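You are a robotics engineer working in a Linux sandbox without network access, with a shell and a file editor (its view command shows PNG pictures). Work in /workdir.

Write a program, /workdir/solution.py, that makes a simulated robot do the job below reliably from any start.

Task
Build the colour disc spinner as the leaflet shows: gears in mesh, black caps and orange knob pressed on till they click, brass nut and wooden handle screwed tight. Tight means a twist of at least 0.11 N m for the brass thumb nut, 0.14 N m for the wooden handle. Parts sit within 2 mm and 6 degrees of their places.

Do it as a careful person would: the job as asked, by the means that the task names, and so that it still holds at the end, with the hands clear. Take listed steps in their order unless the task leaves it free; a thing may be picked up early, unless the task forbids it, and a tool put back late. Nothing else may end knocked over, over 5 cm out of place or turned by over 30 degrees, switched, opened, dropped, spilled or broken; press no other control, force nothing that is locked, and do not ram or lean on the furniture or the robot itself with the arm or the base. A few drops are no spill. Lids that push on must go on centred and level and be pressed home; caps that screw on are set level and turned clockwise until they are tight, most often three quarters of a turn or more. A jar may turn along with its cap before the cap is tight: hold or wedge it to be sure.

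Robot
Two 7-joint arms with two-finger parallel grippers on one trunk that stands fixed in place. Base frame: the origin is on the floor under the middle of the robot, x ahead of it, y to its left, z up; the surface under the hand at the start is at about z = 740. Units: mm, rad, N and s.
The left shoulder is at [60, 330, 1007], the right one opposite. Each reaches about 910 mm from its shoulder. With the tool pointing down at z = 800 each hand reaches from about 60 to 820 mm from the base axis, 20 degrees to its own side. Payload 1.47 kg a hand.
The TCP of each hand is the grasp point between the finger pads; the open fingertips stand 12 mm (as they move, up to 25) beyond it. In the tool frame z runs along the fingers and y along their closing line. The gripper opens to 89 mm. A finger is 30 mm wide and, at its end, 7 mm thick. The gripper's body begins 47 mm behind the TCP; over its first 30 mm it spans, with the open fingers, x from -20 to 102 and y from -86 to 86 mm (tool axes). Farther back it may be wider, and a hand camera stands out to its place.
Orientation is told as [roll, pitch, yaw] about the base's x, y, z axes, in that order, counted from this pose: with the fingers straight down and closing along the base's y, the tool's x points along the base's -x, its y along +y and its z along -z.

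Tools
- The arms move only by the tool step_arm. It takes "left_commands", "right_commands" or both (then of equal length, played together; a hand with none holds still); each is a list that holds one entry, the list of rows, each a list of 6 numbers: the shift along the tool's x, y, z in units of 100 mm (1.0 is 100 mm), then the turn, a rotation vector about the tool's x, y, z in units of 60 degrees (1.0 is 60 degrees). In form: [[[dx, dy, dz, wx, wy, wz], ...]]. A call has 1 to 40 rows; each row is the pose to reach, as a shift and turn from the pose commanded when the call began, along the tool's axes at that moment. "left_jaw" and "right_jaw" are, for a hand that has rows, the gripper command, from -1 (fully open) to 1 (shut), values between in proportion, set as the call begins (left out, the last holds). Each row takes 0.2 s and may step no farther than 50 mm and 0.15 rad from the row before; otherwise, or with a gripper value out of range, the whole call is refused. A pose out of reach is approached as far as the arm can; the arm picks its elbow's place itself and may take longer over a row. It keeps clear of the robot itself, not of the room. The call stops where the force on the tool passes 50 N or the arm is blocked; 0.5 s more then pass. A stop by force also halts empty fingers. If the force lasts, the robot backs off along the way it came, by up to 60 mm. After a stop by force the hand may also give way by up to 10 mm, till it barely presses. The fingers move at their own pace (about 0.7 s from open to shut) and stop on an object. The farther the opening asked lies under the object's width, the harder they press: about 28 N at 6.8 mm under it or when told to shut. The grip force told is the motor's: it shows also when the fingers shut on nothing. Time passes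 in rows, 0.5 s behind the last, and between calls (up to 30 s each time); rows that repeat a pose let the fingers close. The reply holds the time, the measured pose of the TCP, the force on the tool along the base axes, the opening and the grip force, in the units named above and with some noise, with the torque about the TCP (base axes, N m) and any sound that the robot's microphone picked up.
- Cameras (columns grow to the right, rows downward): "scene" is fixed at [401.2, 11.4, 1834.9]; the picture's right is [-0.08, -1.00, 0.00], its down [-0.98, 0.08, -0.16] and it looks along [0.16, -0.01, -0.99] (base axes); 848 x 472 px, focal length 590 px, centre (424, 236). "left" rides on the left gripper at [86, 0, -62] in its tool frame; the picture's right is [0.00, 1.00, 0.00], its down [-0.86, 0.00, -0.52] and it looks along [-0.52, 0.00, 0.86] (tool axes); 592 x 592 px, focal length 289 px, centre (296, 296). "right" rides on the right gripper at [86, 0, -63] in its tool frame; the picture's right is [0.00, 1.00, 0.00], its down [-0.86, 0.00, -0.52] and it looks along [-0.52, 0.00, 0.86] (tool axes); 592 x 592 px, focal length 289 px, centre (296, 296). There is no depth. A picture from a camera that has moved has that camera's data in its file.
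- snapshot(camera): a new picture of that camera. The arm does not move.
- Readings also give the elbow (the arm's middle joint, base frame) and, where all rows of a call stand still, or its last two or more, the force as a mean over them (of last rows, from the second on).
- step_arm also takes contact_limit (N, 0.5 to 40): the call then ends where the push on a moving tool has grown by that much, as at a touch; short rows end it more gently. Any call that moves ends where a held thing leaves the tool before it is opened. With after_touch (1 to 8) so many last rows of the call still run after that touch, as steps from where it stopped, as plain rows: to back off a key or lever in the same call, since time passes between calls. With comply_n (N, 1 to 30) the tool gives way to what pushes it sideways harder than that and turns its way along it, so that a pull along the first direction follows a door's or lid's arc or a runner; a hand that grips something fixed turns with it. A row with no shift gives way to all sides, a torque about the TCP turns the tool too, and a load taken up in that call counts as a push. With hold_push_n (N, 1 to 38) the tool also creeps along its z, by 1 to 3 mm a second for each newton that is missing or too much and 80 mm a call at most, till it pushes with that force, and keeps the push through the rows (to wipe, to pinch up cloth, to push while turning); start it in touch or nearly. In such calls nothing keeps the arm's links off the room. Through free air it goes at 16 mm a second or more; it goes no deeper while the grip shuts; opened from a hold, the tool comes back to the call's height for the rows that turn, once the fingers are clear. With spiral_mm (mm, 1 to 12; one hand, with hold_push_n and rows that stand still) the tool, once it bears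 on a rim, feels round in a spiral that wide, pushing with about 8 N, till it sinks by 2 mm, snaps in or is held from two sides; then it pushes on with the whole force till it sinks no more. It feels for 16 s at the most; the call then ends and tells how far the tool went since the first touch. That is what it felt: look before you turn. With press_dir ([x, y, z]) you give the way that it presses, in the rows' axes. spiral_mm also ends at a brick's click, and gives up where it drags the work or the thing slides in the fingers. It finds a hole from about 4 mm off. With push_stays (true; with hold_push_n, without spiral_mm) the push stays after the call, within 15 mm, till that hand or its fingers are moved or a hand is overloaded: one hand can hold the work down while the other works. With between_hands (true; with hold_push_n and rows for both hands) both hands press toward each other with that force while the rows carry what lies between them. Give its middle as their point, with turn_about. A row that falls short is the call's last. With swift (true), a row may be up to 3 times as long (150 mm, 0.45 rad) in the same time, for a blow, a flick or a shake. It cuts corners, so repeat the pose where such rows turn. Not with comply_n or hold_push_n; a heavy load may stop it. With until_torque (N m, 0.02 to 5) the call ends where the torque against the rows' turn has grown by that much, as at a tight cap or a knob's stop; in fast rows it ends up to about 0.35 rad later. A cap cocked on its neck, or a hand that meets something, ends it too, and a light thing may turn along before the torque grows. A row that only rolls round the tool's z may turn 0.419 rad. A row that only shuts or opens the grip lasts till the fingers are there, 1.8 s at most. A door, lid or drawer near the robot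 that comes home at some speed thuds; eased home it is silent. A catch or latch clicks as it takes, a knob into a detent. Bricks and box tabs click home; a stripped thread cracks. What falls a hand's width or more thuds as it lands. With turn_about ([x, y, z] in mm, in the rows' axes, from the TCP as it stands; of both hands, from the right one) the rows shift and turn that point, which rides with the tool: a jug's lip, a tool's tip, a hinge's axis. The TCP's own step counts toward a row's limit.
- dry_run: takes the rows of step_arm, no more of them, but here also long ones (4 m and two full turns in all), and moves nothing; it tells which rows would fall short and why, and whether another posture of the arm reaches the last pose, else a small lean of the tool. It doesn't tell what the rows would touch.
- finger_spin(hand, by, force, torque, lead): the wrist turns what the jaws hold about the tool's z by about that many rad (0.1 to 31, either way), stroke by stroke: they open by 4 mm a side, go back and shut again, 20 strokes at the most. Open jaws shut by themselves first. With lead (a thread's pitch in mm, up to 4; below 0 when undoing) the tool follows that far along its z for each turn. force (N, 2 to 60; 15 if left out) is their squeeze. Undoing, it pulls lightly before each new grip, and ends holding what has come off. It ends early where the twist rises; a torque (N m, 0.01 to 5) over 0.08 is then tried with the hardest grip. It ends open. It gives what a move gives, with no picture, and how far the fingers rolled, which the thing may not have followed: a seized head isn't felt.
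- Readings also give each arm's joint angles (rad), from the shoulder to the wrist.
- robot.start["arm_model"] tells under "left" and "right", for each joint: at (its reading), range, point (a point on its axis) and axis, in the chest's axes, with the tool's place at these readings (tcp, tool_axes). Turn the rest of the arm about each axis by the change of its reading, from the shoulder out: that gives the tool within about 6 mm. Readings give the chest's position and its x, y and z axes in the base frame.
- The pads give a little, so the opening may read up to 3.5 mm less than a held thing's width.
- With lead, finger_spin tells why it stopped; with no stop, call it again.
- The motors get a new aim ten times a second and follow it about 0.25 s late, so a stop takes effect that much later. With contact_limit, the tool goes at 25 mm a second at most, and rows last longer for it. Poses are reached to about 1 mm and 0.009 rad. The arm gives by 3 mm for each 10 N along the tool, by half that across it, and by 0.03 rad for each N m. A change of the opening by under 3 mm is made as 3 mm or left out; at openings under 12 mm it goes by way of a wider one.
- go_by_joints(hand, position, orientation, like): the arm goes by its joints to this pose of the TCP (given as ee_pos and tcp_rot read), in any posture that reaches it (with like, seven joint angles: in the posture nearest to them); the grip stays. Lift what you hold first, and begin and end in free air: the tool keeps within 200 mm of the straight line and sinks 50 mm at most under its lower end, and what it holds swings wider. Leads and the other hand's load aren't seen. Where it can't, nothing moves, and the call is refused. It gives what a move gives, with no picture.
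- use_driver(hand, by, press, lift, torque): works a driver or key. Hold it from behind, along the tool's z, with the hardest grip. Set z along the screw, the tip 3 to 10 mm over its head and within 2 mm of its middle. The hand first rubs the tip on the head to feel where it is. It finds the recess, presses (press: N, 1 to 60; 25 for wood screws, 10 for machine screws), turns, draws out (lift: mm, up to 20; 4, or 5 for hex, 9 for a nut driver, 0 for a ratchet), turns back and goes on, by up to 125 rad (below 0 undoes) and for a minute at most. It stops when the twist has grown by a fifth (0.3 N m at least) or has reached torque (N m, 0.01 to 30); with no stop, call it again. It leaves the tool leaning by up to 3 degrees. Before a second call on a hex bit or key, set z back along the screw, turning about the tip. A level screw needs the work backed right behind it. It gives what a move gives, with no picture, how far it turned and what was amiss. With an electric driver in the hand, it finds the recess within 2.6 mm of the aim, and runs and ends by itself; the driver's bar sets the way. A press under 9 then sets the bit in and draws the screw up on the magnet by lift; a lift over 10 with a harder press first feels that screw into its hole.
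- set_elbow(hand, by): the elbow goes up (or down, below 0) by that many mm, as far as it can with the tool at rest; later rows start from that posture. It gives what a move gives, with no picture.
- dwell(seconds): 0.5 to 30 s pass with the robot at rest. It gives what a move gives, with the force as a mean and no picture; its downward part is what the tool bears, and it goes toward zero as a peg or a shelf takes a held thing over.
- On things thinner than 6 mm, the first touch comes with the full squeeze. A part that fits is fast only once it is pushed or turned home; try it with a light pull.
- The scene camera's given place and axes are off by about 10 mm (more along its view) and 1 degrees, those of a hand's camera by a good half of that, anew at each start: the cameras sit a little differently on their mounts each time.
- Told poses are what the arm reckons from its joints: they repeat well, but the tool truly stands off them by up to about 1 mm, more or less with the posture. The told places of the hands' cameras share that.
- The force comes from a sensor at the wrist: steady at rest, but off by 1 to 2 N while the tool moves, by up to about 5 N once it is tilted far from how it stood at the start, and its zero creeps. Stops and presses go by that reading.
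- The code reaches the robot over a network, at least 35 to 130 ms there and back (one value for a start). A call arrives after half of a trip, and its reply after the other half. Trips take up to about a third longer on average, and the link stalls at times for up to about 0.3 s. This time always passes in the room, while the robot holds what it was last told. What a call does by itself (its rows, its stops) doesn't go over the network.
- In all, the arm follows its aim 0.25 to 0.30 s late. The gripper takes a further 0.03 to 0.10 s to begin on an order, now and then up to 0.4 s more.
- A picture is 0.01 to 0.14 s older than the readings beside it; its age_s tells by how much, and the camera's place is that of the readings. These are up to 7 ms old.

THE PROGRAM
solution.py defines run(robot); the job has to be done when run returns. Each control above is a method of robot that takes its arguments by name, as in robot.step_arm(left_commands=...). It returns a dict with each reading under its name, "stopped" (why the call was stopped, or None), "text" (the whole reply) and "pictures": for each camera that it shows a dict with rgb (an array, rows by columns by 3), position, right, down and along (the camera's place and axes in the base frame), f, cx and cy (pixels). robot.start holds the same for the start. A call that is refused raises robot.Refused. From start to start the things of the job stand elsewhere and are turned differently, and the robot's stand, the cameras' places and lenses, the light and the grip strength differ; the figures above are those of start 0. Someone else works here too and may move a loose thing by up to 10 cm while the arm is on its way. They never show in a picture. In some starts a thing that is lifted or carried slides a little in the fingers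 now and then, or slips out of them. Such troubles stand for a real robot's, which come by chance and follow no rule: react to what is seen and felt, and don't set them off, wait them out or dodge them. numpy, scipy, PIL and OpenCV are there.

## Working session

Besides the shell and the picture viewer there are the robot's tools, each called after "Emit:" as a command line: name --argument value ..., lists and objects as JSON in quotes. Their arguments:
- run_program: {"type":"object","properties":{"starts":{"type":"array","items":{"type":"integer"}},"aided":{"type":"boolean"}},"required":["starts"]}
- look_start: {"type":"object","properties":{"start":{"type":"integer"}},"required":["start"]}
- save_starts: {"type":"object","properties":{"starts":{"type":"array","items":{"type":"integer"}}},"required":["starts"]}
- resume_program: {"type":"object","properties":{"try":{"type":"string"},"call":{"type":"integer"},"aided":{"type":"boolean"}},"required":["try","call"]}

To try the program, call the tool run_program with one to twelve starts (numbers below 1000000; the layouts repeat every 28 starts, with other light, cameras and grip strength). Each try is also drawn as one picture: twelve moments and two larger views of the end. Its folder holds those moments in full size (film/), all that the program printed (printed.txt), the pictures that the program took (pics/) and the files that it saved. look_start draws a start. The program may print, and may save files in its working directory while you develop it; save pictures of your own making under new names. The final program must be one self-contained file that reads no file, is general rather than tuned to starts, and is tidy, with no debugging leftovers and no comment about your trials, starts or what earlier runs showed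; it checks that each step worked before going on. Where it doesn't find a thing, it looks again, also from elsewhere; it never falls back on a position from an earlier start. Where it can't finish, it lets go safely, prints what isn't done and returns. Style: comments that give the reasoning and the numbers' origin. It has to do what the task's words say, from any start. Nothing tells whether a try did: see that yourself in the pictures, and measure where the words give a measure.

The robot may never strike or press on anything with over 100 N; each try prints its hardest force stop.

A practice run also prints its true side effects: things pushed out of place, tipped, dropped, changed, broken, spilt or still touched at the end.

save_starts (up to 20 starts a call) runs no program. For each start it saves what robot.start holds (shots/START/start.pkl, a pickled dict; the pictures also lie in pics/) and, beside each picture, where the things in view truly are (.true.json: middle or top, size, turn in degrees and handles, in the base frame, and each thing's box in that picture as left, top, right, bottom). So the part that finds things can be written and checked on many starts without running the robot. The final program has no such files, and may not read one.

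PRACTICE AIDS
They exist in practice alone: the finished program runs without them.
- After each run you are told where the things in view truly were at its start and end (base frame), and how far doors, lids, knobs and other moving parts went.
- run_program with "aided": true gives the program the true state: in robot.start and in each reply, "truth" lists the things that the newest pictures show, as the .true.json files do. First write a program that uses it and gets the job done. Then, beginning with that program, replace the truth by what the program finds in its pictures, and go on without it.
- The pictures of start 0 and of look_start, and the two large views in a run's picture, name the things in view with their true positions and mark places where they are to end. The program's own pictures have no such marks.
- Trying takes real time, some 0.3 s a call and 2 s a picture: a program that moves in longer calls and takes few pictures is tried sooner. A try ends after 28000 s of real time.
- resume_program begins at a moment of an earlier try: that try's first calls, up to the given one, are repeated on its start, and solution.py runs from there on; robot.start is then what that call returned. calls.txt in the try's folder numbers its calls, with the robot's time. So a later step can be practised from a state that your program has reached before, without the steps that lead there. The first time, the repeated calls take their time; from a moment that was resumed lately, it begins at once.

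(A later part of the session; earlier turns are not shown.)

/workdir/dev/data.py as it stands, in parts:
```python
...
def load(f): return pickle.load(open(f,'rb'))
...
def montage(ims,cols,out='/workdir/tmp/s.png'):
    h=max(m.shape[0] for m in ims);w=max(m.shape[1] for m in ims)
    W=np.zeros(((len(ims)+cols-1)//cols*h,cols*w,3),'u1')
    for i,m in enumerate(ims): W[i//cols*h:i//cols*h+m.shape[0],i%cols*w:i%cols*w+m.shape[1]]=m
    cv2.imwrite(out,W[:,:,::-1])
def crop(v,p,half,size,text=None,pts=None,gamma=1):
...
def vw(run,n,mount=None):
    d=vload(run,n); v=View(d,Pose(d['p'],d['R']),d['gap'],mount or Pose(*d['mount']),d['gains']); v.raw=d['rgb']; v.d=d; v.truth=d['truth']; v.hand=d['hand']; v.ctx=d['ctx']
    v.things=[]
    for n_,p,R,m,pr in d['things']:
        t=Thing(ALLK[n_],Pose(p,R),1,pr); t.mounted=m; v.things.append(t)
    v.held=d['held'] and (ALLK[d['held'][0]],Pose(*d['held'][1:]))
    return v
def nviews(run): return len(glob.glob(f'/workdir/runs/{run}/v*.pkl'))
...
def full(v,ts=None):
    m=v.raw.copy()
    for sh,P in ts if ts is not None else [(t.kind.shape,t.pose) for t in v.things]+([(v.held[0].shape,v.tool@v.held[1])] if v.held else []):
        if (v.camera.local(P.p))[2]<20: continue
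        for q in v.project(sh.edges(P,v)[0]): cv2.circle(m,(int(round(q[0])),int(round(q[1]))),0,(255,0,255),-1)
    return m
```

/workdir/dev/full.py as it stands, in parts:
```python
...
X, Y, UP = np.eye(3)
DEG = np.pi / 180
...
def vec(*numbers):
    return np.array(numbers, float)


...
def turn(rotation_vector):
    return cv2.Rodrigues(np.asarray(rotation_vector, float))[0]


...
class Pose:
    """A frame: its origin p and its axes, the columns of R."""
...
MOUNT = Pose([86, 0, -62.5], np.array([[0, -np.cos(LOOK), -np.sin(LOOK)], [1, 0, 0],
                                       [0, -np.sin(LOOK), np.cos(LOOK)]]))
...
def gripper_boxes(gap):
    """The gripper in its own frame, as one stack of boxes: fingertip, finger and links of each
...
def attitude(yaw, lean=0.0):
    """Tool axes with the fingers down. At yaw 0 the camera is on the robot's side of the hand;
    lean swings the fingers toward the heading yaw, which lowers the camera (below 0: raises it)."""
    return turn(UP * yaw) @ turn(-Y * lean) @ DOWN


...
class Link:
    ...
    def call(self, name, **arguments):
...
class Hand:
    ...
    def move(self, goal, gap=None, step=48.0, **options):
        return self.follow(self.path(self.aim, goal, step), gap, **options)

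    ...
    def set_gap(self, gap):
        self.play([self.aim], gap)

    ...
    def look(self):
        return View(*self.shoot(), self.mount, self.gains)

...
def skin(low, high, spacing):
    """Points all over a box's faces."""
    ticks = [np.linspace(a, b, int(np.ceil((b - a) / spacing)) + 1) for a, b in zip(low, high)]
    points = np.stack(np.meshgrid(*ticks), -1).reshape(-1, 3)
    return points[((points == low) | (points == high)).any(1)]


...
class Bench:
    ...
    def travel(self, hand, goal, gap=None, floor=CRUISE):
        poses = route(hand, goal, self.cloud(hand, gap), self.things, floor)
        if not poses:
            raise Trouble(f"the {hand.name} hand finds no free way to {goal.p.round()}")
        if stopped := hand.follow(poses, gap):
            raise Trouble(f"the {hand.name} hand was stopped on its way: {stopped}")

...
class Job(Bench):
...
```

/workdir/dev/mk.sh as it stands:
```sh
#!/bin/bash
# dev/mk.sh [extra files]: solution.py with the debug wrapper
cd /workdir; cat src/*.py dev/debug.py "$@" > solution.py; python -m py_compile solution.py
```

```bash
cd /workdir; cat > tmp/a.py <<'E'
from data import *
ims=[]
for run in ['017_start1','017_start3','017_start12']:
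    n=0
    for i in range(nviews(run)):
        d=load(f'/workdir/runs/{run}/v{i:03d}.pkl')
        if d['ctx'] in('confirm','aim_at') and any(t[0]=='red crank gear' for t in d['things']):
            red=[t for t in d['things'] if t[0]=='red crank gear'][0]
            if red[1][0]<450:
                v=vw(run,i); tr_=[q for q in v.truth or [] if 'red' in q['name']]
                if n in (0,3,5,6,7,8): ims.append(crop(v,red[1]+UP*15,130,300,f'{run} {i} {d["ctx"]} {tr_ and tr_[0]["yaw"]}'))
                n+=1
    while len(ims)%6: ims.append(ims[-1]*0)
montage(ims,6)
E
dev/py tmp/a.py
```

```text
(no output)
```

View /workdir/tmp/s.png

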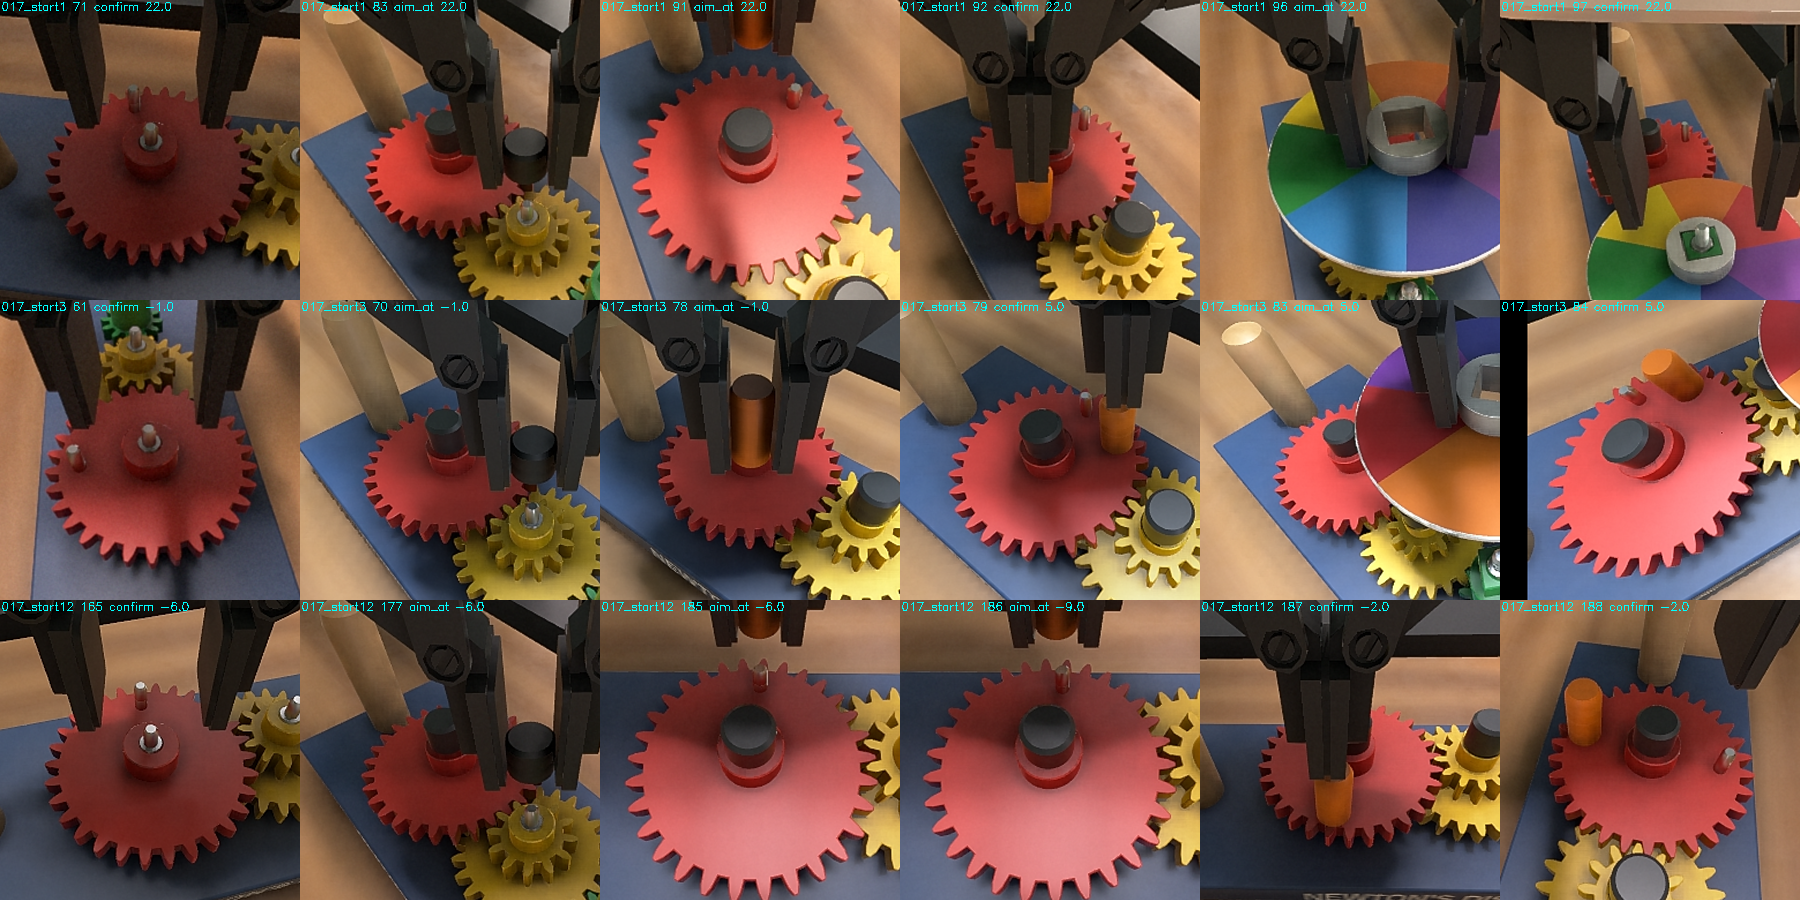

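```bash
cd /workdir; W=210 dev/lg 017_start12 | grep -E '!!|take |aim_at grip|slide_on under|=====|stage' | cut -c1-190 | head -75
```

```text
[   0.0 #0] attempt =========== base
[  99.6 #53] attempt =========== wooden handle on the stud
[ 110.9 #58] take right [ 697.74 -396.09  787.29] off-vertical 20 grip [-28.51   0.    29.5 ] slant [ 0.94  0.   -0.34] lean -70 cost 11.4 gap 40
[ 128.3 #65] stage 
[ 148.8 #73]   !! inspect it isn't at [ 370. -260.  777.] any more
[ 389.1 #190] take right [ 369.98 -259.31  809.45] off-vertical 0 grip [ 0.    0.   69.37] slant [ 0.  0. -1.] lean None cost -0.9 gap 40
[ 400.6 #196]   !! take it slipped out of the fingers
[ 528.7 #257] take right [ 369.29 -258.38  809.44] off-vertical 0 grip [ 0.    0.   69.37] slant [ 0.  0. -1.] lean None cost -0.9 gap 40
[ 545.7 #265]   -> aim_at grip [-0.    0.03 70.05] [-0. -0.] 180.0 pin [ 369.59 -121.96  774.78] base yaw 89.58| true d=[-0.15  0.32  0.35] tilt 0 yaw -125.0 foot 789.0 cpu 0.2
[ 549.7 #268]   -> slide_on underside [ 369.22 -121.72  765.65] above 3.7 cpu 0.0
[ 638.5 #274] attempt =========== tall grey spacer on the first axle
[ 651.7 #279] take left [524.51 264.2  784.  ] off-vertical 0 grip [ 0.    0.   27.82] slant [ 0.  0. -1.] lean None cost 1.0 gap 34
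[ 667.9 #287]   -> aim_at grip [-0.05  0.01 27.76] [ 0. -0.] -180.0 pin [367.81 -33.17 812.4 ] base yaw 88.93| true d=[-0.62  0.65  0.74] tilt 0 yaw 31.0 foot 826.0 cpu 0.2
[ 675.3 #290]   -> slide_on underside [368.09 -33.61 762.14] above 0.1 cpu 0.0
[ 677.7 #293] attempt =========== short white spacer on the middle axle
[ 689.3 #298] take left [571.43 146.48 769.74] off-vertical 5 grip [-15.98   0.    21.25] slant [ 1.    0.   -0.09] lean -70 cost 16.4 gap 34
[ 704.3 #305] stage 
[ 723.6 #313] take left [369.75 260.13 767.15] off-vertical 0 grip [ 0.    0.   26.82] slant [ 0.  0. -1.] lean None cost 3.5 gap 34
[ 738.2 #321]   -> aim_at grip [ 0.15 -0.02 27.12] [-0.01 -0.  ] 180.0 pin [369.23  29.81 812.21] base yaw 89.01| true d=[-0.51  0.28  0.49] tilt 0 yaw -154.0 foot 825.0 cpu 0.2
[ 745.6 #324]   -> slide_on underside [369.28  29.45 762.08] above 0.1 cpu 0.0
[ 747.9 #327] attempt =========== short white spacer on the long axle
[ 757.8 #331] take left [610.54 364.16 783.  ] off-vertical 0 grip [ 0.    0.   26.82] slant [ 0.  0. -1.] lean None cost 3.5 gap 34
[ 770.1 #338]   !! aim_at the left hand was stopped on its way: stopped in row 8 (left hand): the held thing left the tool; the commanded pose is now the measured one
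[ 832.6 #369] take right [734.54  -3.1  769.03] off-vertical 10 grip [-8.87  0.   27.74] slant [ 0.17  0.   -0.98] lean -10 cost 15.3 gap 34
[ 840.9 #375] stage 
[ 840.9 #375]   !! stage the right hand finds no free way to [ 369. -257.  799.]
[ 842.7 #376] stage 
[ 859.1 #384] take right [ 370.76 -259.29  767.03] off-vertical 0 grip [ 0.    0.   26.82] slant [ 0.  0. -1.] lean None cost 3.5 gap 34
[ 875.4 #392]   -> aim_at grip [ 0.07  0.01 26.44] [-0.  0.] -180.0 pin [370.46  82.91 846.16] base yaw 88.79| true d=[ 0.23 -0.68  0.26] tilt 0 yaw -73.0 foot 859.0 cpu 0.2
[ 884.2 #395]   -> slide_on underside [370.15  82.96 776.17] above -2.4 cpu 0.0
[ 887.3 #398] attempt =========== yellow double gear on the middle axle
[ 899.5 #403] take left [679.41 228.35 802.85] off-vertical 0 grip [ 0.    0.   46.82] slant [ 0.  0. -1.] lean None cost 2.8 gap 34
[ 912.8 #411]   -> aim_at grip [ 0.31 -0.02 46.66] [-0.04  0.07] 15.2 pin [368.38  30.3  812.32] base yaw 88.89| true d=[-0.65  0.9  -0.26] tilt 1 yaw -153.0 foot 857.0 cpu 0.3
[ 920.6 #414]   -> slide_on underside [368.85  29.97 771.74] above -0.3 cpu 0.0
[ 922.8 #417] attempt =========== green pinion on the long axle
[ 931.7 #421] take left [541.41 399.42 804.38] off-vertical 0 grip [ 0.    0.   47.67] slant [ 0.  0. -1.] lean None cost -0.2 gap 40
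[ 951.7 #429]   -> aim_at grip [ 0.05  0.13 47.86] [-0.11 -0.18] 2.1 pin [369.26  83.97 845.55] base yaw 88.94| true d=[-0.8   0.18 -0.05] tilt 1 yaw 154.0 foot 859.0 cpu 0.4
[ 968.3 #436]   -> slide_on underside [369.1   84.02 772.34] above 0.3 cpu 0.0
[ 970.9 #439] attempt =========== red crank gear on the first axle
[ 979.5 #443] take left [733.31 368.21 790.99] off-vertical 0 grip [ 0.    0.   34.74] slant [ 0.  0. -1.] lean None cost 2.2 gap 34
[ 991.0 #447]   !! take the fingers met something 4 mm short of the grasp
[ 999.5 #452] take left [733.41 368.06 790.99] off-vertical 0 grip [ 0.    0.   34.74] slant [ 0.  0. -1.] lean None cost 2.2 gap 38
[1017.7 #460]   -> aim_at grip [ 0.14  0.01 35.03] [ 0.18 -0.09] 3.4 pin [367.14 -33.47 812.26] base yaw 89.07| true d=[-0.44  0.08 -1.13] tilt 0 yaw 2.0 foot 827.0 cpu 0.9
[1027.4 #465]   -> slide_on underside [367.66 -33.55 781.77] above -0.2 cpu 0.0
[1029.6 #468] attempt =========== black cap on the first axle
[1043.7 #473] take right [ 600.17 -251.08  783.33] off-vertical 0 grip [ 0.    0.   27.08] slant [ 0.  0. -1.] lean None cost 2.6 gap 32
[1057.0 #481]   -> aim_at grip [ 0.01  0.02 27.08] [0.01 0.  ] -180.0 pin [367.78 -34.01 812.26] base yaw 89.02| true d=[-0.28 -0.46  0.42] tilt 0 yaw -24.0 foot 826.0 cpu 0.2
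[1061.1 #484]   -> slide_on underside [367.93 -34.23 804.42] above 1.4 cpu 0.0
[1065.7 #488] attempt =========== black cap on the middle axle
[1077.0 #493] take right [ 638.88 -129.09  767.58] off-vertical 5 grip [-17.23   0.    19.87] slant [ 1.    0.   -0.09] lean -70 cost 15.8 gap 32
[1084.7 #499] stage 
[1108.8 #508] take right [ 370.37 -262.07  767.31] off-vertical 0 grip [ 0.    0.   27.08] slant [ 0.  0. -1.] lean None cost 2.6 gap 32
[1125.5 #516]   -> aim_at grip [ 0.05  0.02 26.98] [ 0.01 -0.  ] 180.0 pin [369.05  29.4  812.51] base yaw 88.93| true d=[ 0.35 -0.22  0.02] tilt 0 yaw 57.0 foot 827.0 cpu 0.4
[1129.5 #519]   -> slide_on underside [369.04  29.3  804.02] above 1.0 cpu 0.0
[1134.1 #523] attempt =========== orange knob on the crank pin
[1147.5 #528] take right [ 714.35 -170.7   783.36] off-vertical 20 grip [-17.25   0.    26.65] slant [ 0.94  0.   -0.34] lean -70 cost 11.7 gap 30
[1165.1 #535] stage 
[1185.0 #543] take right [ 369.58 -259.44  768.67] off-vertical 0 grip [ 0.    0.   28.52] slant [ 0.  0. -1.] lean None cost 0.5 gap 30
[1199.8 #551]   -> aim_at grip [-0.23  0.02 28.16] [ 0. -0.] -180.0 pin [333.68 -29.98 803.75] base yaw 89.00| true d=[ 0.17 -0.32  0.24] tilt 0 yaw -139.0 foot 818.0 cpu 0.5
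[1221.0 #562]   !! slide_on it catches 13 mm over its place
[1223.4 #565]   -> aim_at grip [-0.25  0.03 28.16] [0.02 0.  ] -180.0 pin [399.52 -46.09 803.99] base yaw 88.94| true d=[0.2  0.05 0.54] tilt 1 yaw -141.0 foot 817.0 cpu 0.4
[1228.6 #568]   -> slide_on underside [399.47 -45.39 789.84] above -0.7 cpu 0.0
[1257.8 #584]   !! confirm it sits 3.2 mm too high
[1258.9 #585] take right [400.35 -45.77 822.22] off-vertical 0 grip [ 0.    0.   28.52] slant [ 0.  0. -1.] lean None cost 0.5 gap 30
[1273.7 #594]   -> aim_at grip [ 1.25 -0.36 28.36] [2.98 0.88] -180.0 pin [339.24 -52.56 803.75] base yaw 88.99| true d=[ 3.01 -0.42  2.31] tilt 1 yaw -134.0 foot 824.0 cpu 0.4
[1278.8 #597]   -> slide_on underside [339.64 -52.54 792.23] above 1.7 cpu 0.0
[1307.5 #613]   !! confirm it isn't to be seen on the crank pin
[1410.5 #671]   !! inspect the left hand finds no free way to [739. 667. 818.]
[1410.5 #671]   !! inspect the left hand finds no free way to [739. 667. 818.]
[1410.5 #671]   !! inspect the left hand finds no free way to [739. 667. 818.]
[1410.5 #671]   !! inspect the left hand finds no free way to [739. 667. 818.]
[1410.5 #671]   !! inspect the left hand finds no free way to [739. 667. 818.]
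[1410.5 #671]   !! inspect the left hand finds no free way to [739. 667. 818.]
[1410.5 #671]   !! attempt orange knob on the crank pin could not be done
```

```bash
cd /workdir; grep -E 'step r|view|survey $|stage|take|inspect' runs/017_start14/log.txt | sed -n '1,200p' | awk '/step r/ {match($0,/\[ ?[0-9.]+ #[0-9]+\]/); a=substr($0,RSTART,RLENGTH); sub(/.*step r /,""); sub(/gap.* q /," q "); print a, $0; next}' | cut -c1-170 | head -52
```

```text
 26  [ 335.  -436.2 1000.6] [  -0.2    0.1 -144.6]  q [-0.2 -0.6 -0.1  2.5 -0.1  1.3 -0.9] E [-309. 1273.]  
 2  [ 330.  -449.9 1000.6] [   0.    -0.1 -149.8]  q [-0.2 -0.6 -0.1  2.5 -0.1  1.3 -0.9] E [-305. 1273.]  
 8  [ 514.7 -419.9  929.9] [  0.3  22.  180. ]  q [-0.2 -0.2 -0.   2.5  0.2  0.5 -0.3] E [-330. 1305.]  
 5  [ 675.3 -399.5  930.1] [ -0.2  22.1 179.9]  q [-0.1  0.3  0.   1.9  0.1  0.6 -0.2] E [-349. 1272.]  
 7  [ 674.  -140.   929.2] [   0.1   22.  -169.8]  q [ 0.2  0.4  0.1  1.8 -0.2  0.6  0.2] E [-290. 1261.]  
 5  [ 516.5 -130.4  930. ] [   0.    22.1 -160.2]  q [ 0.2 -0.1  0.2  2.4 -0.   0.4  0.1] E [-314. 1303.]  
 5  [569.8  10.8 930. ] [   0.1   22.  -150. ]  q [ 0.4  0.3  0.3  1.9 -0.2  0.6  0.2] E [-272. 1274.]  
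 7  [ 375.4 -180.5  930.3] [  0.1  21.7 179.9]  q [ 0.3 -0.6  0.2  2.8 -0.1  0.6  0.6] E [-360. 1275.]  
 2  [ 355.7 -230.5  950.7] [ -0.1  22.  180. ]  q [ 0.3 -0.9  0.1  2.9 -0.1  0.8  0.5] E [-384. 1239.]  
 1  [ 355.7 -230.7  950.4] [  0.1  21.9 180. ]  q [ 0.3 -0.9  0.1  2.9 -0.1  0.8  0.5] E [-383. 1239.]  
 2  [ 335.7 -280.8  969.9] [ -0.1  21.9 180. ]  q [ 0.3 -1.1 -0.   2.9 -0.1  0.9  0.3] E [-392. 1194.]  
 1  [ 335.9 -280.5  970.1] [  0.   21.9 180. ]  q [ 0.3 -1.1 -0.   2.9 -0.1  0.9  0.3] E [-392. 1195.]  
 8  [ 331.1 -450.6 1001.1] [   0.2    0.2 -149.7]  q [ 0.3 -0.8 -0.5  2.5 -0.4  1.3 -0.6] E [-400. 1252.]  
[ 114.9 #57] 20  [ 696.4 -274.7  843.8] [ -0.4   0.2 -82.3]  q [ 0.4  0.8 -0.5  1.4  0.4  1.1 -1.8] E [-253. 1186.]  
[ 120.8 #59] 26  [ 700.4 -305.2  845.1] [  0.    0.  131.4]  q [ 0.6  0.9 -0.9  1.4  0.8  1.2  0.5] E [-213. 1156.]  
[ 122.7 #60] 7  [ 701.7 -312.   846.7] [-0.1  0.  98. ]  q [ 0.6  1.  -1.   1.3  0.8  1.3  1.1] E [-210. 1149.]  
[ 131.9 #62] 26  [ 697.7 -276.   834.9] [   9.4  -13.5 -117.2]  q [ 0.7  0.9 -0.7  1.4  0.3  1.  -1.1] E [-203. 1169.]  
[ 133.8 #63] 7  [ 697.1 -267.7  831.7] [  0.  -20.  -82.4]  q [ 0.6  0.8 -0.6  1.4  0.1  1.  -1.6] E [-209. 1171.]  
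[ 134.7 #65] 1  [ 696.7 -268.4  821.8] [  0.  -20.  -82.5]  q [ 0.6  0.8 -0.6  1.4  0.1  1.  -1.6] E [-209. 1168.]  
[ 137.1 #66] 9 {'contact_limit': 5} [ 696.6 -268.3  786.6] [  0.  -20.  -82.5]  q [ 0.6  0.9 -0.6  1.4  0.1  0.9 -1.6] E [-202. 1153.]  
[ 138.2 #67] 1  [ 696.5 -268.3  786.3] [ -0.1 -19.9 -82.5]  q [ 0.6  0.9 -0.6  1.4  0.1  0.9 -1.6] E [-202. 1153.]  
[ 139.8 #68] 5  [ 696.4 -268.4  832.1] [  0.  -19.9 -82.5]  q [ 0.6  0.8 -0.6  1.4  0.1  1.  -1.6] E [-208. 1172.]  
[ 145.2 #69] 24  [ 373.  -276.9  834.1] [ -0.2  69.9 -80.2]  q [ 0.1  0.4 -0.6  2.4  1.   1.6 -2.9] E [-339. 1259.]  
[ 148.8 #70] 16 {'contact_limit': 3} [ 373.2 -276.4  803.3] [ -0.2  69.9 -80.2]  q [ 0.1  0.5 -0.5  2.3  1.   1.6 -3. ] E [-339. 1241.] TOUCH 
[ 150.2 #71] 1  [ 373.2 -276.4  803.3] [ -0.2  69.9 -80.2]  q [ 0.1  0.5 -0.5  2.3  1.   1.6 -3. ] E [-339. 1241.]  
[ 151.5 #72] 4  [ 372.1 -277.1  857.5] [ -0.3  69.8 -80.3]  q [ 0.1  0.3 -0.6  2.4  1.   1.6 -2.8] E [-343. 1271.]  
[ 155.1 #73] 15  [ 377.3 -242.5  854.5] [   0.     0.1 -112. ]  q [ 0.2 -0.3  0.   2.7  0.   0.7 -0.9] E [-337. 1303.]  
[ 160.0 #75] 21  [ 384.5 -272.4  854.6] [ -0.2  -0.1 137.8]  q [-0.1 -0.3  0.3  2.7  0.1  0.7  0.8] E [-314. 1302.]  
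[ 161.2 #77] 1  [ 384.3 -272.1  868.1] [ -0.3   0.  137.9]  q [-0.1 -0.3  0.3  2.7  0.1  0.8  0.8] E [-313. 1300.]  
[ 164.6 #78] 14  [ 330.5 -449.9 1000.2] [   0.     0.3 -149.8]  q [-0.  -0.7 -0.3  2.5 -0.2  1.3 -0.7] E [-343. 1268.]  
[ 183.2 #94] 8  [ 490.2 -475.9  904.9] [   0.1   21.8 -179.9]  q [ 0.1 -0.2 -0.4  2.5  0.2  0.4 -0.5] E [-351. 1304.]  
[ 184.9 #96] 5  [ 649.5 -455.1  904.4] [   0.1   21.8 -179.9]  q [ 0.1  0.3 -0.4  2.   0.4  0.5 -0.5] E [-333. 1271.]  
[ 187.1 #98] 7  [ 650.7 -195.3  905.1] [   0.1   21.9 -170.3]  q [ 0.5  0.3 -0.3  2.   0.1  0.5 -0. ] E [-275. 1271.]  
[ 188.7 #100] 5  [ 492.5 -185.   904.4] [   0.1   22.  -160.1]  q [ 0.6 -0.2 -0.3  2.6 -0.1  0.4  0. ] E [-341. 1304.]  
[ 190.5 #102] 5  [544.5 -44.9 905.5] [  -0.1   22.3 -150. ]  q [ 0.7  0.2 -0.2  2.2  0.1  0.4 -0. ] E [-274. 1288.]  
[ 192.6 #104] 7  [ 349.9 -235.9  904.9] [  -0.1   22.2 -179.8]  q [ 0.5 -0.8 -0.1  3.  -0.4  0.6  0.7] E [-418. 1247.]  
[ 223.8 #106] 8  [ 330.4 -449.5 1000.3] [   0.     0.  -150.1]  q [ 0.5 -0.9 -0.7  2.5 -0.5  1.4 -0.4] E [-451. 1230.]  
[ 241.9 #122] 8  [ 504.4 -365.2  904.9] [   0.2   21.7 -179.8]  q [ 0.7 -0.3 -0.8  2.6 -0.4  0.4  0.2] E [-385. 1299.]  
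[ 243.5 #124] 5  [ 665.7 -345.2  903.7] [   0.    21.9 -180. ]  q [ 0.7  0.4 -0.7  2.   0.5  0.5 -0.4] E [-265. 1263.]  
[ 245.7 #126] 7  [665.1 -84.8 906. ] [  -0.1   22.  -170.2]  q [ 1.   0.6 -0.7  1.8  0.4  0.6 -0. ] E [-189. 1236.]  
[ 247.4 #128] 5  [507.  -76.  904.4] [  -0.2   22.2 -160.2]  q [ 1.5  0.  -0.9  2.4 -0.1  0.4  0.3] E [-293. 1299.]  
[ 249.2 #130] 5  [559.7  66.2 904.7] [   0.    21.8 -149.9]  q [ 1.3  0.5 -0.6  1.8  0.4  0.6 -0.1] E [-177. 1248.]  
[ 251.2 #132] 7  [ 365.3 -125.9  904.6] [   0.2   22.1 -179.8]  q [ 1.4 -0.6 -0.7  2.7 -0.9  0.8  1.4] E [-459. 1275.]  
[ 280.0 #134] 9  [ 329.1 -449.8 1000.2] [  -0.2    0.1 -150.1]  q [ 1.  -1.3 -0.8  2.4 -0.8  1.8 -0. ] E [-582. 1119.]  
[ 297.8 #150] 8  [ 514.9 -419.6  929.9] [   0.3   21.7 -179.9]  q [ 1.3 -1.1 -1.3  2.4 -1.3  1.1  0.6] E [-594. 1143.]  
[ 299.5 #152] 5  [ 675.5 -400.1  931.1] [   0.3   22.1 -179.8]  q [ 1.9 -1.1 -1.6  1.8 -1.3  1.1  0.6] E [-559. 1142.]  
[ 301.7 #154] 7  [ 674.8 -140.1  930.8] [  -0.3   22.3 -170.1]  q [ 2.4 -1.1 -1.6  1.7 -1.4  1.2  0.8] E [-459. 1148.]  
[ 303.3 #156] 5  [ 517.  -130.3  930.2] [   0.2   21.8 -159.9]  q [ 2.  -1.  -1.4  2.3 -1.3  1.1  0.9] E [-523. 1170.]  
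[ 305.1 #158] 5  [570.   10.3 929.6] [  -0.1   22.3 -150.3]  q [ 2.6 -1.  -1.6  1.8 -1.3  1.1  0.8] E [-414. 1156.]  
[ 307.3 #160] 7  [ 375.6 -180.8  931.2] [   0.    22.  -179.9]  q [ 1.7 -1.1 -0.9  2.7 -1.2  1.3  1.4] E [-574. 1166.]  
[ 336.4 #162] 8  [ 332.  -440.9  997.7] [   0.4    1.1 -150.4]  q [ 1.2 -1.5 -0.8  2.4 -1.   2.   0.1] E [-618. 1052.] stopped in row 8 (right hand): the arm was blocked 
[ 353.4 #178] 8  [ 358.9 -446.3  982.4] [   2.4    4.3 -155.1]  q [ 1.2 -1.5 -0.9  2.4 -1.1  1.9  0.2] E [-619. 1047.] stopped in row 3 (right hand): the arm was blocked;
```

```bash
cd /workdir; grep -E '#44[4-7]\]' runs/017_start12/log.txt | cut -c1-230; cat > tmp/a.py <<'E'
from data import *
ims=[]
v=vw('017_start1',74); ims.append(full(v))
for i in range(nviews('017_start12')):
    d=load(f'/workdir/runs/017_start12/v{i:03d}.pkl')
    if d['call'] in (445,): ims.append(full(vw('017_start12',i)))
montage([m[100:592,60:532] for m in ims],2)
E
dev/py tmp/a.py
```

```text
[ 987.3 #444]       step l 25  [733.5 367.9 836.1] [  0.1   0.1 105. ] gap 33.4 F [ 0.3 -0.5  0.6] q [ 2.5 -1.3 -1.8  1.1 -1.2  1.5 -0.9] E [ 459. 1081.]  
[ 987.3 #445]       view 160 take
[ 987.3 #445]       hoverfit [ 0.3   0.49 -0.08] s=0.84 weakest 0.81
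[ 988.3 #446]       step l 1  [733.6 368.9 825.6] [  0.1   0.1 105. ] gap 33.4 F [ 0.4 -0.6  1. ] q [ 2.5 -1.3 -1.8  1.1 -1.2  1.5 -0.9] E [ 461. 1077.]  
[ 991.0 #447]       step l 9 {'contact_limit': 5} [733.7 369.3 794.8] [  0.2   0.1 105.1] gap 33.8 F [ 0.2 -0.6  1.8] q [ 2.5 -1.3 -1.9  1.1 -1.2  1.4 -0.9] E [ 463. 1064.] TOUCH 
[ 991.0 #447]   !! take the fingers met something 4 mm short of the grasp
```

View /workdir/tmp/s.png

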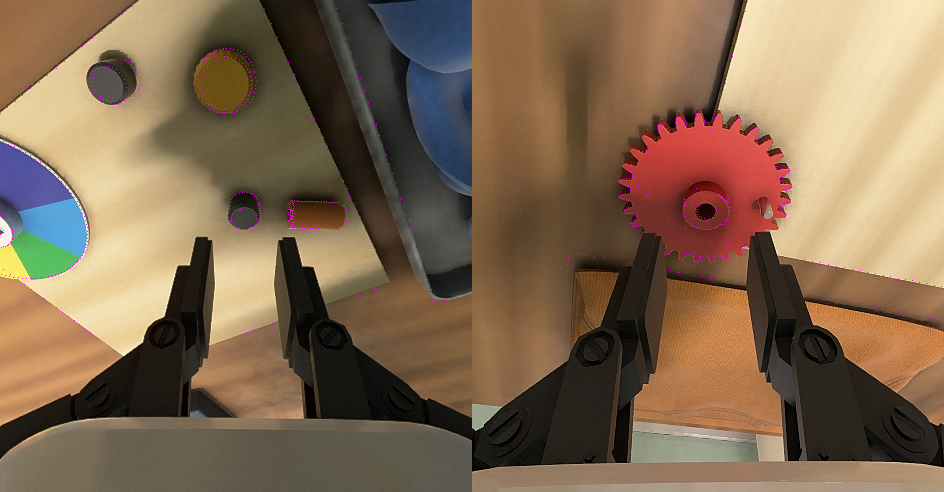

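```bash
cd /workdir; cat dev/xb.sh; sed -n 1,65p dev/x2.py | head -30; cat > tmp/exp.py <<'E'

def run(robot):
    j = Job(robot); L, R = j.hands
    j.things = []
    def elbow(h, by):
        r = j.link.call('set_elbow', hand=h.name, by=by); print(h.name, by, r['time'], r[h.name + '_elbow'], r[h.name + '_joint angles'], r[h.name + '_ee_pos'], r['stopped'], [l for l in r['text'].split('\n') if not l.startswith(('left_', 'right_', 'chest', 'time'))])
    print(robot.start['arm_model'])
    pickle.dump(robot.start['arm_model'], open('arm.pkl', 'wb'))
    elbow(R, 100); elbow(R, 100); elbow(L, 100); elbow(R, -150); elbow(R, 300)
    j.travel(L, Pose([450, 120, 930], attitude(90 * DEG)), 30)
    j.travel(R, Pose([450, -80, 1000], attitude(90 * DEG, 50 * DEG)))
    R.move(Pose([450, -10, 1010], attitude(90 * DEG, 55 * DEG))); R.look()
    j.travel(L, Pose([450, 120, 930], attitude(180 * DEG)), 30); R.look()
    j.travel(L, Pose([450, 120, 930], attitude(270 * DEG)), 30); R.look()
    L.set_gap(88); R.look()
    L.set_gap(0); R.look()
    j.travel(L, Pose([400, 450, 1000], attitude(150 * DEG)))
    R.move(Pose([450, -200, 1000], attitude(130 * DEG)))
    for yaw in (-80, -65, -50):
        j.travel(R, Pose([370, -276, 880], attitude(yaw * DEG, -70 * DEG)))
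        elbow(R, 100)
    j.travel(R, Pose([400, -450, 1000], attitude(-150 * DEG))); elbow(R, 100)
E
dev/mk.sh tmp/exp.py
```

```text
#!/bin/bash
cd /workdir; cat src/[1-5]* dev/x2.py - > solution.py
import pickle
np.set_printoptions(precision=2,suppress=True,linewidth=200)
MNT={'left':Pose(MOUNT.p+vec(3.34,5.35,-13.97),MOUNT.R@turn(vec(.13,.23,-.12)*DEG)),'right':Pose(MOUNT.p+vec(5.28,2.46,5.42),MOUNT.R@turn(vec(-.06,-.17,-.46)*DEG))}
def setup(robot):
    k=Link(robot);L,R=Hand(k,'left'),Hand(k,'right');L.mount=MNT['left'];R.mount=MNT['right'];return k,L,R
def fly(H,p,yaw,lean=0,gap=None): return H.follow(H.path(H.aim,Pose(p,attitude(yaw*DEG,lean*DEG)),wrist=H.reading('joint angles')[6]),gap)
def snap(H,name=None):
    r=H.link.call('snapshot',camera=H.name);pic=dict(r['pictures'][H.name]);v=View(pic,H.pose,H.gap,H.mount);v.truth=r.get('truth')
    if name:
        pic.update(p=H.pose.p,R=H.pose.R,gap=H.gap,hand=H.name,truth=v.truth);pickle.dump(pic,open(name+'.pkl','wb'));cv2.imwrite(name+'.png',pic['rgb'][:,:,::-1])
    return v
def one(k,name,near=None,cam='scene',ts=None):
    ts=[t for t in (ts or k.call('snapshot',camera=cam)['truth']) if name in t['name']]
    if not ts: print('unseen',name); return None
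    if near is not None: ts.sort(key=lambda t:norm(np.array(t['centre'])-near))
    t=ts[0]; print('   ',t['name'],t['centre'],t['yaw'],t['tilt'],t['foot_top_z']); return t
def tpose(t,off=0): return Pose(vec(*t['centre'][:2],t['foot_top_z'][0]),turn(UP*(t['yaw']+off)*DEG))
def note(H):
    r=H.link.readings;s=r.get('stopped') or ''
    return ('touch' if 'changed by as much' in s else s[:200]),[l[:250] for l in r['text'].split('\n') if not l.startswith(('left_','right_','chest','time')) and 'joints allow' not in l and l!=s]
def rp(H,tag): print(f"{tag}: t={H.link.readings['time']} p={H.pose.p} rot={H.reading('tcp_rot')/DEG} gap={H.gap} F={H.force} T={H.reading('ft_torque')} j7={H.reading('joint angles')[6]} {note(H)}",flush=True)
def pick(H,xy,ztip,w,yaw,pre=None):
    fly(H,[xy[0],xy[1],900],yaw,gap=pre or w+22)
    H.move(Pose([xy[0],xy[1],ztip+pad_end(w)+.8],H.aim.R),step=25);H.set_gap(0);rp(H,'grip');H.move(Pose([xy[0],xy[1],900],H.aim.R),step=30)
def inhand(K,G,v,span=(3,0,6)):
    S=[v.tool@G.turned(UP*a,G.p) for a in (np.arange(-7,8)*2*DEG if K.period else [0])]
    c=search(K.shape,S,grid(span,1)@v.tool.R.T,[v])
    F=max((fit(K.shape,p,[v],[2,.2,2,.005,.02,.1],(2,1.5,1),frame=v.tool.R,slack=.1,pivot=v.tool.inverse().p*0+UP*(K.height-5)) for p in c),key=lambda f:f.score)
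    return v.tool.inverse()@F.pose,F.score
def fitbase(B,V,others=()): return fit(BASE.shape,B,V,[3,3,.01,1e-4,1e-4,.05],(5,3,2,1.5,1),others=others,slack=.1).pose
```

Emit:
run_program --starts '[1]'

```text
start 1: the program ran to its end; ended at 67 s after 29 calls; force stops 0; side effects: none; picture: runs/018_start1/film.png
truly, at the start (base frame, mm): spinner base middle [570.0, 54.0, 793.0], turned -152.0 degrees; short white spacer middle [589.0, 449.0, 761.0], turned 9.0 degrees; short white spacer middle [585.0, 409.0, 761.0], turned 36.0 degrees; tall grey spacer middle [538.0, 328.0, 766.0], turned 180.0 degrees; yellow double gear middle [712.0, 250.0, 771.0], turned 65.0 degrees; green pinion middle [558.0, 248.0, 787.0], turned 149.0 degrees; red crank gear middle [718.0, 409.0, 767.0], turned 30.0 degrees; rainbow disc middle [689.0, -172.0, 763.0], turned 88.0 degrees; black axle cap middle [712.0, -290.0, 763.0], turned -45.0 degrees; black axle cap middle [620.0, -307.0, 763.0], turned -79.0 degrees; orange crank knob middle [598.0, -342.0, 764.0], turned -32.0 degrees; brass thumb nut middle [687.0, -334.0, 763.0], turned 104.0 degrees; wooden handle middle [559.0, -262.0, 769.0], turned -154.0 degrees; disc parts board middle [620.0, -249.0, 748.0], turned -89.0 degrees; gear parts board middle [630.0, 338.0, 748.0], turned -90.0 degrees
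truly, at the end (base frame, mm): spinner base middle [570.0, 54.0, 793.0], turned -152.0 degrees; short white spacer middle [589.0, 449.0, 761.0], turned 9.0 degrees; short white spacer middle [585.0, 409.0, 761.0], turned 36.0 degrees; tall grey spacer middle [538.0, 328.0, 766.0], turned 180.0 degrees; yellow double gear middle [712.0, 250.0, 771.0], turned 65.0 degrees; green pinion middle [558.0, 248.0, 787.0], turned 149.0 degrees; red crank gear middle [718.0, 409.0, 767.0], turned 30.0 degrees; rainbow disc middle [689.0, -172.0, 763.0], turned 88.0 degrees; black axle cap middle [712.0, -290.0, 763.0], turned -45.0 degrees; black axle cap middle [620.0, -307.0, 763.0], turned -79.0 degrees; orange crank knob middle [598.0, -342.0, 764.0], turned -32.0 degrees; brass thumb nut middle [687.0, -334.0, 763.0], turned 104.0 degrees; wooden handle middle [559.0, -262.0, 769.0], turned -154.0 degrees; blue cloth middle [611.0, -459.0, 766.0], its own corners [[733.0, -455.0, 745.0], [625.0, -495.0, 745.0], [490.0, -485.0, 764.0], [623.0, -465.0, 792.0]], 20% lying open; grey tray middle [635.0, -485.0, 752.0], turned 180.0 degrees; gear parts board middle [630.0, 338.0, 748.0], turned -90.0 degrees
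, 212.7, 86.2], 'tool_axes': [[-1.0, -0.0012, -0.0018], [-0.0012, 1.0, 0.0003], [0.0018, 0.0003, -1.0]]}, 'right': {'at': [0.37158, -0.06964, 0.07103, 1.86349, 0.00541, 1.34687, -2.70072], 'range': [[-3.05433, 3.05433], [-2.02458, 2.05949], [-3.05433, 3.05433], [-0.05236, 3.15905], [-3.05433, 3.05433], [-1.65806, 3.10669], [-3.05433, 3.05433]], 'point': [[60.0, -330.0, 0.0], [60.0, -330.0, 0.0], [41.0, -337.4, 292.3], [88.3, -315.0, 295.9], [405.7, -164.6, 295.7], [405.7, -164.6, 295.7], [474.5, -132.1, 198.8]], 'axis': [[0.0, 0.0, 1.0], [-0.363, 0.9318, 0.0], [-0.0648, -0.0253, 0.9976], [-0.4281, 0.9037, -0.0049], [0.8818, 0.4165, -0.2213], [-0.427, 0.9043, 0.0003], [0.0006, 0.0006, -1.0]], 'slides': [False, False, False, False, False, False, False], 'tcp': [474.6, -132.0, 49.0], 'tool_axes': [[-1.0, -0.0003, -0.0006], [-0.0003, 1.0, 0.0006], [0.0006, 0.0006, -1.0]]}}
right 100 1.0 [87.9, -314.9, 1303.0] [0.372, -0.07, 0.072, 1.864, 0.005, 1.347, -2.7] [474.6, -132.0, 1055.8] None ['right hand out of reach, approached as far as the arm can: row 1']
right 100 1.9 [87.9, -314.9, 1303.0] [0.372, -0.07, 0.072, 1.864, 0.005, 1.347, -2.7] [474.6, -132.1, 1055.8] None ['right hand out of reach, approached as far as the arm can: row 1']
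left 100 3.6 [13.0, 361.1, 1299.1] [0.469, -0.365, -0.117, 2.04, -0.042, 1.463, -2.777] [411.3, 212.4, 1092.8] None ['left hand out of reach, approached as far as the arm can: row 1']
right -150 6.2 [223.9, -464.0, 1216.9] [2.22, -0.836, -1.227, 1.803, -0.777, 1.658, -2.089] [474.9, -131.5, 1055.5] None ['right hand out of reach, approached as far as the arm can: row 1']
right 300 8.0 [100.0, -337.2, 1302.2] [1.37, -0.112, -0.876, 1.862, -0.087, 1.351, -2.627] [474.6, -132.3, 1056.0] None ['right hand out of reach, approached as far as the arm can: row 1']
right 100 53.4 [61.0, -554.0, 1202.1] [1.342, -0.803, -1.787, 2.473, 0.293, 1.152, -2.194] [370.0, -275.9, 879.7] None []
right 100 56.8 [167.1, -440.9, 1261.9] [2.122, -0.394, -2.471, 2.243, 0.569, 1.546, -2.59] [370.4, -276.0, 880.0] None ['right hand out of reach, approached as far as the arm can: row 1']
right 100 59.8 [205.1, -429.9, 1246.8] [2.395, -0.471, -2.641, 2.072, 0.449, 1.693, -2.641] [370.5, -276.1, 880.3] None ['right hand out of reach, approached as far as the arm can: row 1']
right 100 66.4 [17.9, -268.0, 1295.1] [2.402, 0.415, -2.794, 2.325, 0.147, 1.213, -0.995] [400.7, -449.9, 1000.3] None ['right hand out of reach, approached as far as the arm can: row 1']
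```

```bash
cd /workdir; cp runs/018_start1/arm.pkl tmp/; grep -E 'step|set_' runs/018_start1/log.txt | tail -9 | cut -c1-200; cat > tmp/a.py <<'E'
from data import *
ims=[]
M=Pose(MOUNT.p+vec(8.3,-2.63,-10.95),turn(vec(.65,-.24,.15)*DEG)@MOUNT.R)
for i,(yaw,gap) in enumerate([(90,30),(180,30),(270,30),(270,88),(270,0)]):
    if i==2: continue
    v=vw('018_start1',i,M); T=Pose([450,120,930],attitude(yaw*DEG)); b=gripper_boxes(gap)
    P=[]
    for lo,hi in zip(b.low,b.high):
        s=skin(lo,hi,2); P.append(s[((s==lo)|(s==hi)).sum(1)>=2])
    ims.append(crop(v,T@vec(0,0,-10),110 if gap<50 else 130,450,f'{yaw} {gap}',None,.5))
    ims.append(crop(v,T@vec(0,0,-10),110 if gap<50 else 130,450,f'{yaw} {gap}',[(T@np.vstack(P),(255,0,255))],.5))
montage(ims,4)
E
dev/py tmp/a.py
```

```text
[  50.8 #21]       step r 27  [ 374.7 -270.7  888.1] [ -21.    63.2 -103.3] gap 88.8 F [ 0.2 -0.2  0.1] q [ 1.3 -1.1 -1.7  2.5 -0.1  1.1 -1.6] E [-599. 1130.]  
[  52.1 #22]       step r 3  [ 369.9 -276.2  879.7] [  0.   69.8 -80. ] gap 88.8 F [-0.1 -0.3  0. ] q [ 1.2 -1.2 -1.7  2.5 -0.1  1.1 -1.8] E [-611. 1098.]  
[  53.4 #23]       set_ r  {'by': 100} [ 370.  -275.9  879.7] [ -0.2  69.8 -80.2] gap 88.8 F [ 0.1 -0.1  0. ] q [ 1.3 -0.8 -1.8  2.5  0.3  1.2 -2.2] E [-554. 1202.]  
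[  55.3 #24]       step r 6  [ 370.1 -276.   879.9] [ -0.7  70.  -65.6] gap 88.8 F [ 0.  -0.4 -0.2] q [ 1.6 -0.9 -1.9  2.3  0.2  1.4 -2.2] E [-564. 1184.]  
[  56.8 #25]       set_ r  {'by': 100} [ 370.4 -276.   880. ] [ -0.5  70.  -65.6] gap 88.8 F [ 0.2 -0.2 -0.2] q [ 2.1 -0.4 -2.5  2.2  0.6  1.5 -2.6] E [-441. 1262.]  ['right hand out of reach, approac
[  58.6 #26]       step r 6  [ 370.8 -276.2  880.1] [  0.1  70.2 -50. ] gap 88.8 F [-0.1 -0.8 -0.3] q [ 2.2 -0.5 -2.5  2.1  0.4  1.7 -2.6] E [-455. 1240.]  
[  59.8 #27]       set_ r  {'by': 100} [ 370.5 -276.1  880.3] [  0.1  70.2 -50.1] gap 88.8 F [-0.1 -0.3 -0.1] q [ 2.4 -0.5 -2.6  2.1  0.4  1.7 -2.6] E [-430. 1247.]  ['right hand out of reach, approac
[  65.1 #28]       step r 23  [ 400.5 -449.9 1000.5] [   0.     0.  -150.1] gap 88.8 F [-0.1  0.1 -0.2] q [ 2.1  0.5 -2.6  2.3  0.3  1.2 -1.1] E [-236. 1288.]  
[  66.4 #29]       set_ r  {'by': 100} [ 400.7 -449.9 1000.3] [   0.    0. -150.] gap 88.8 F [-0.1 -0.1  0.2] q [ 2.4  0.4 -2.8  2.3  0.1  1.2 -1. ] E [-268. 1295.]  ['right hand out of reach, approac
```

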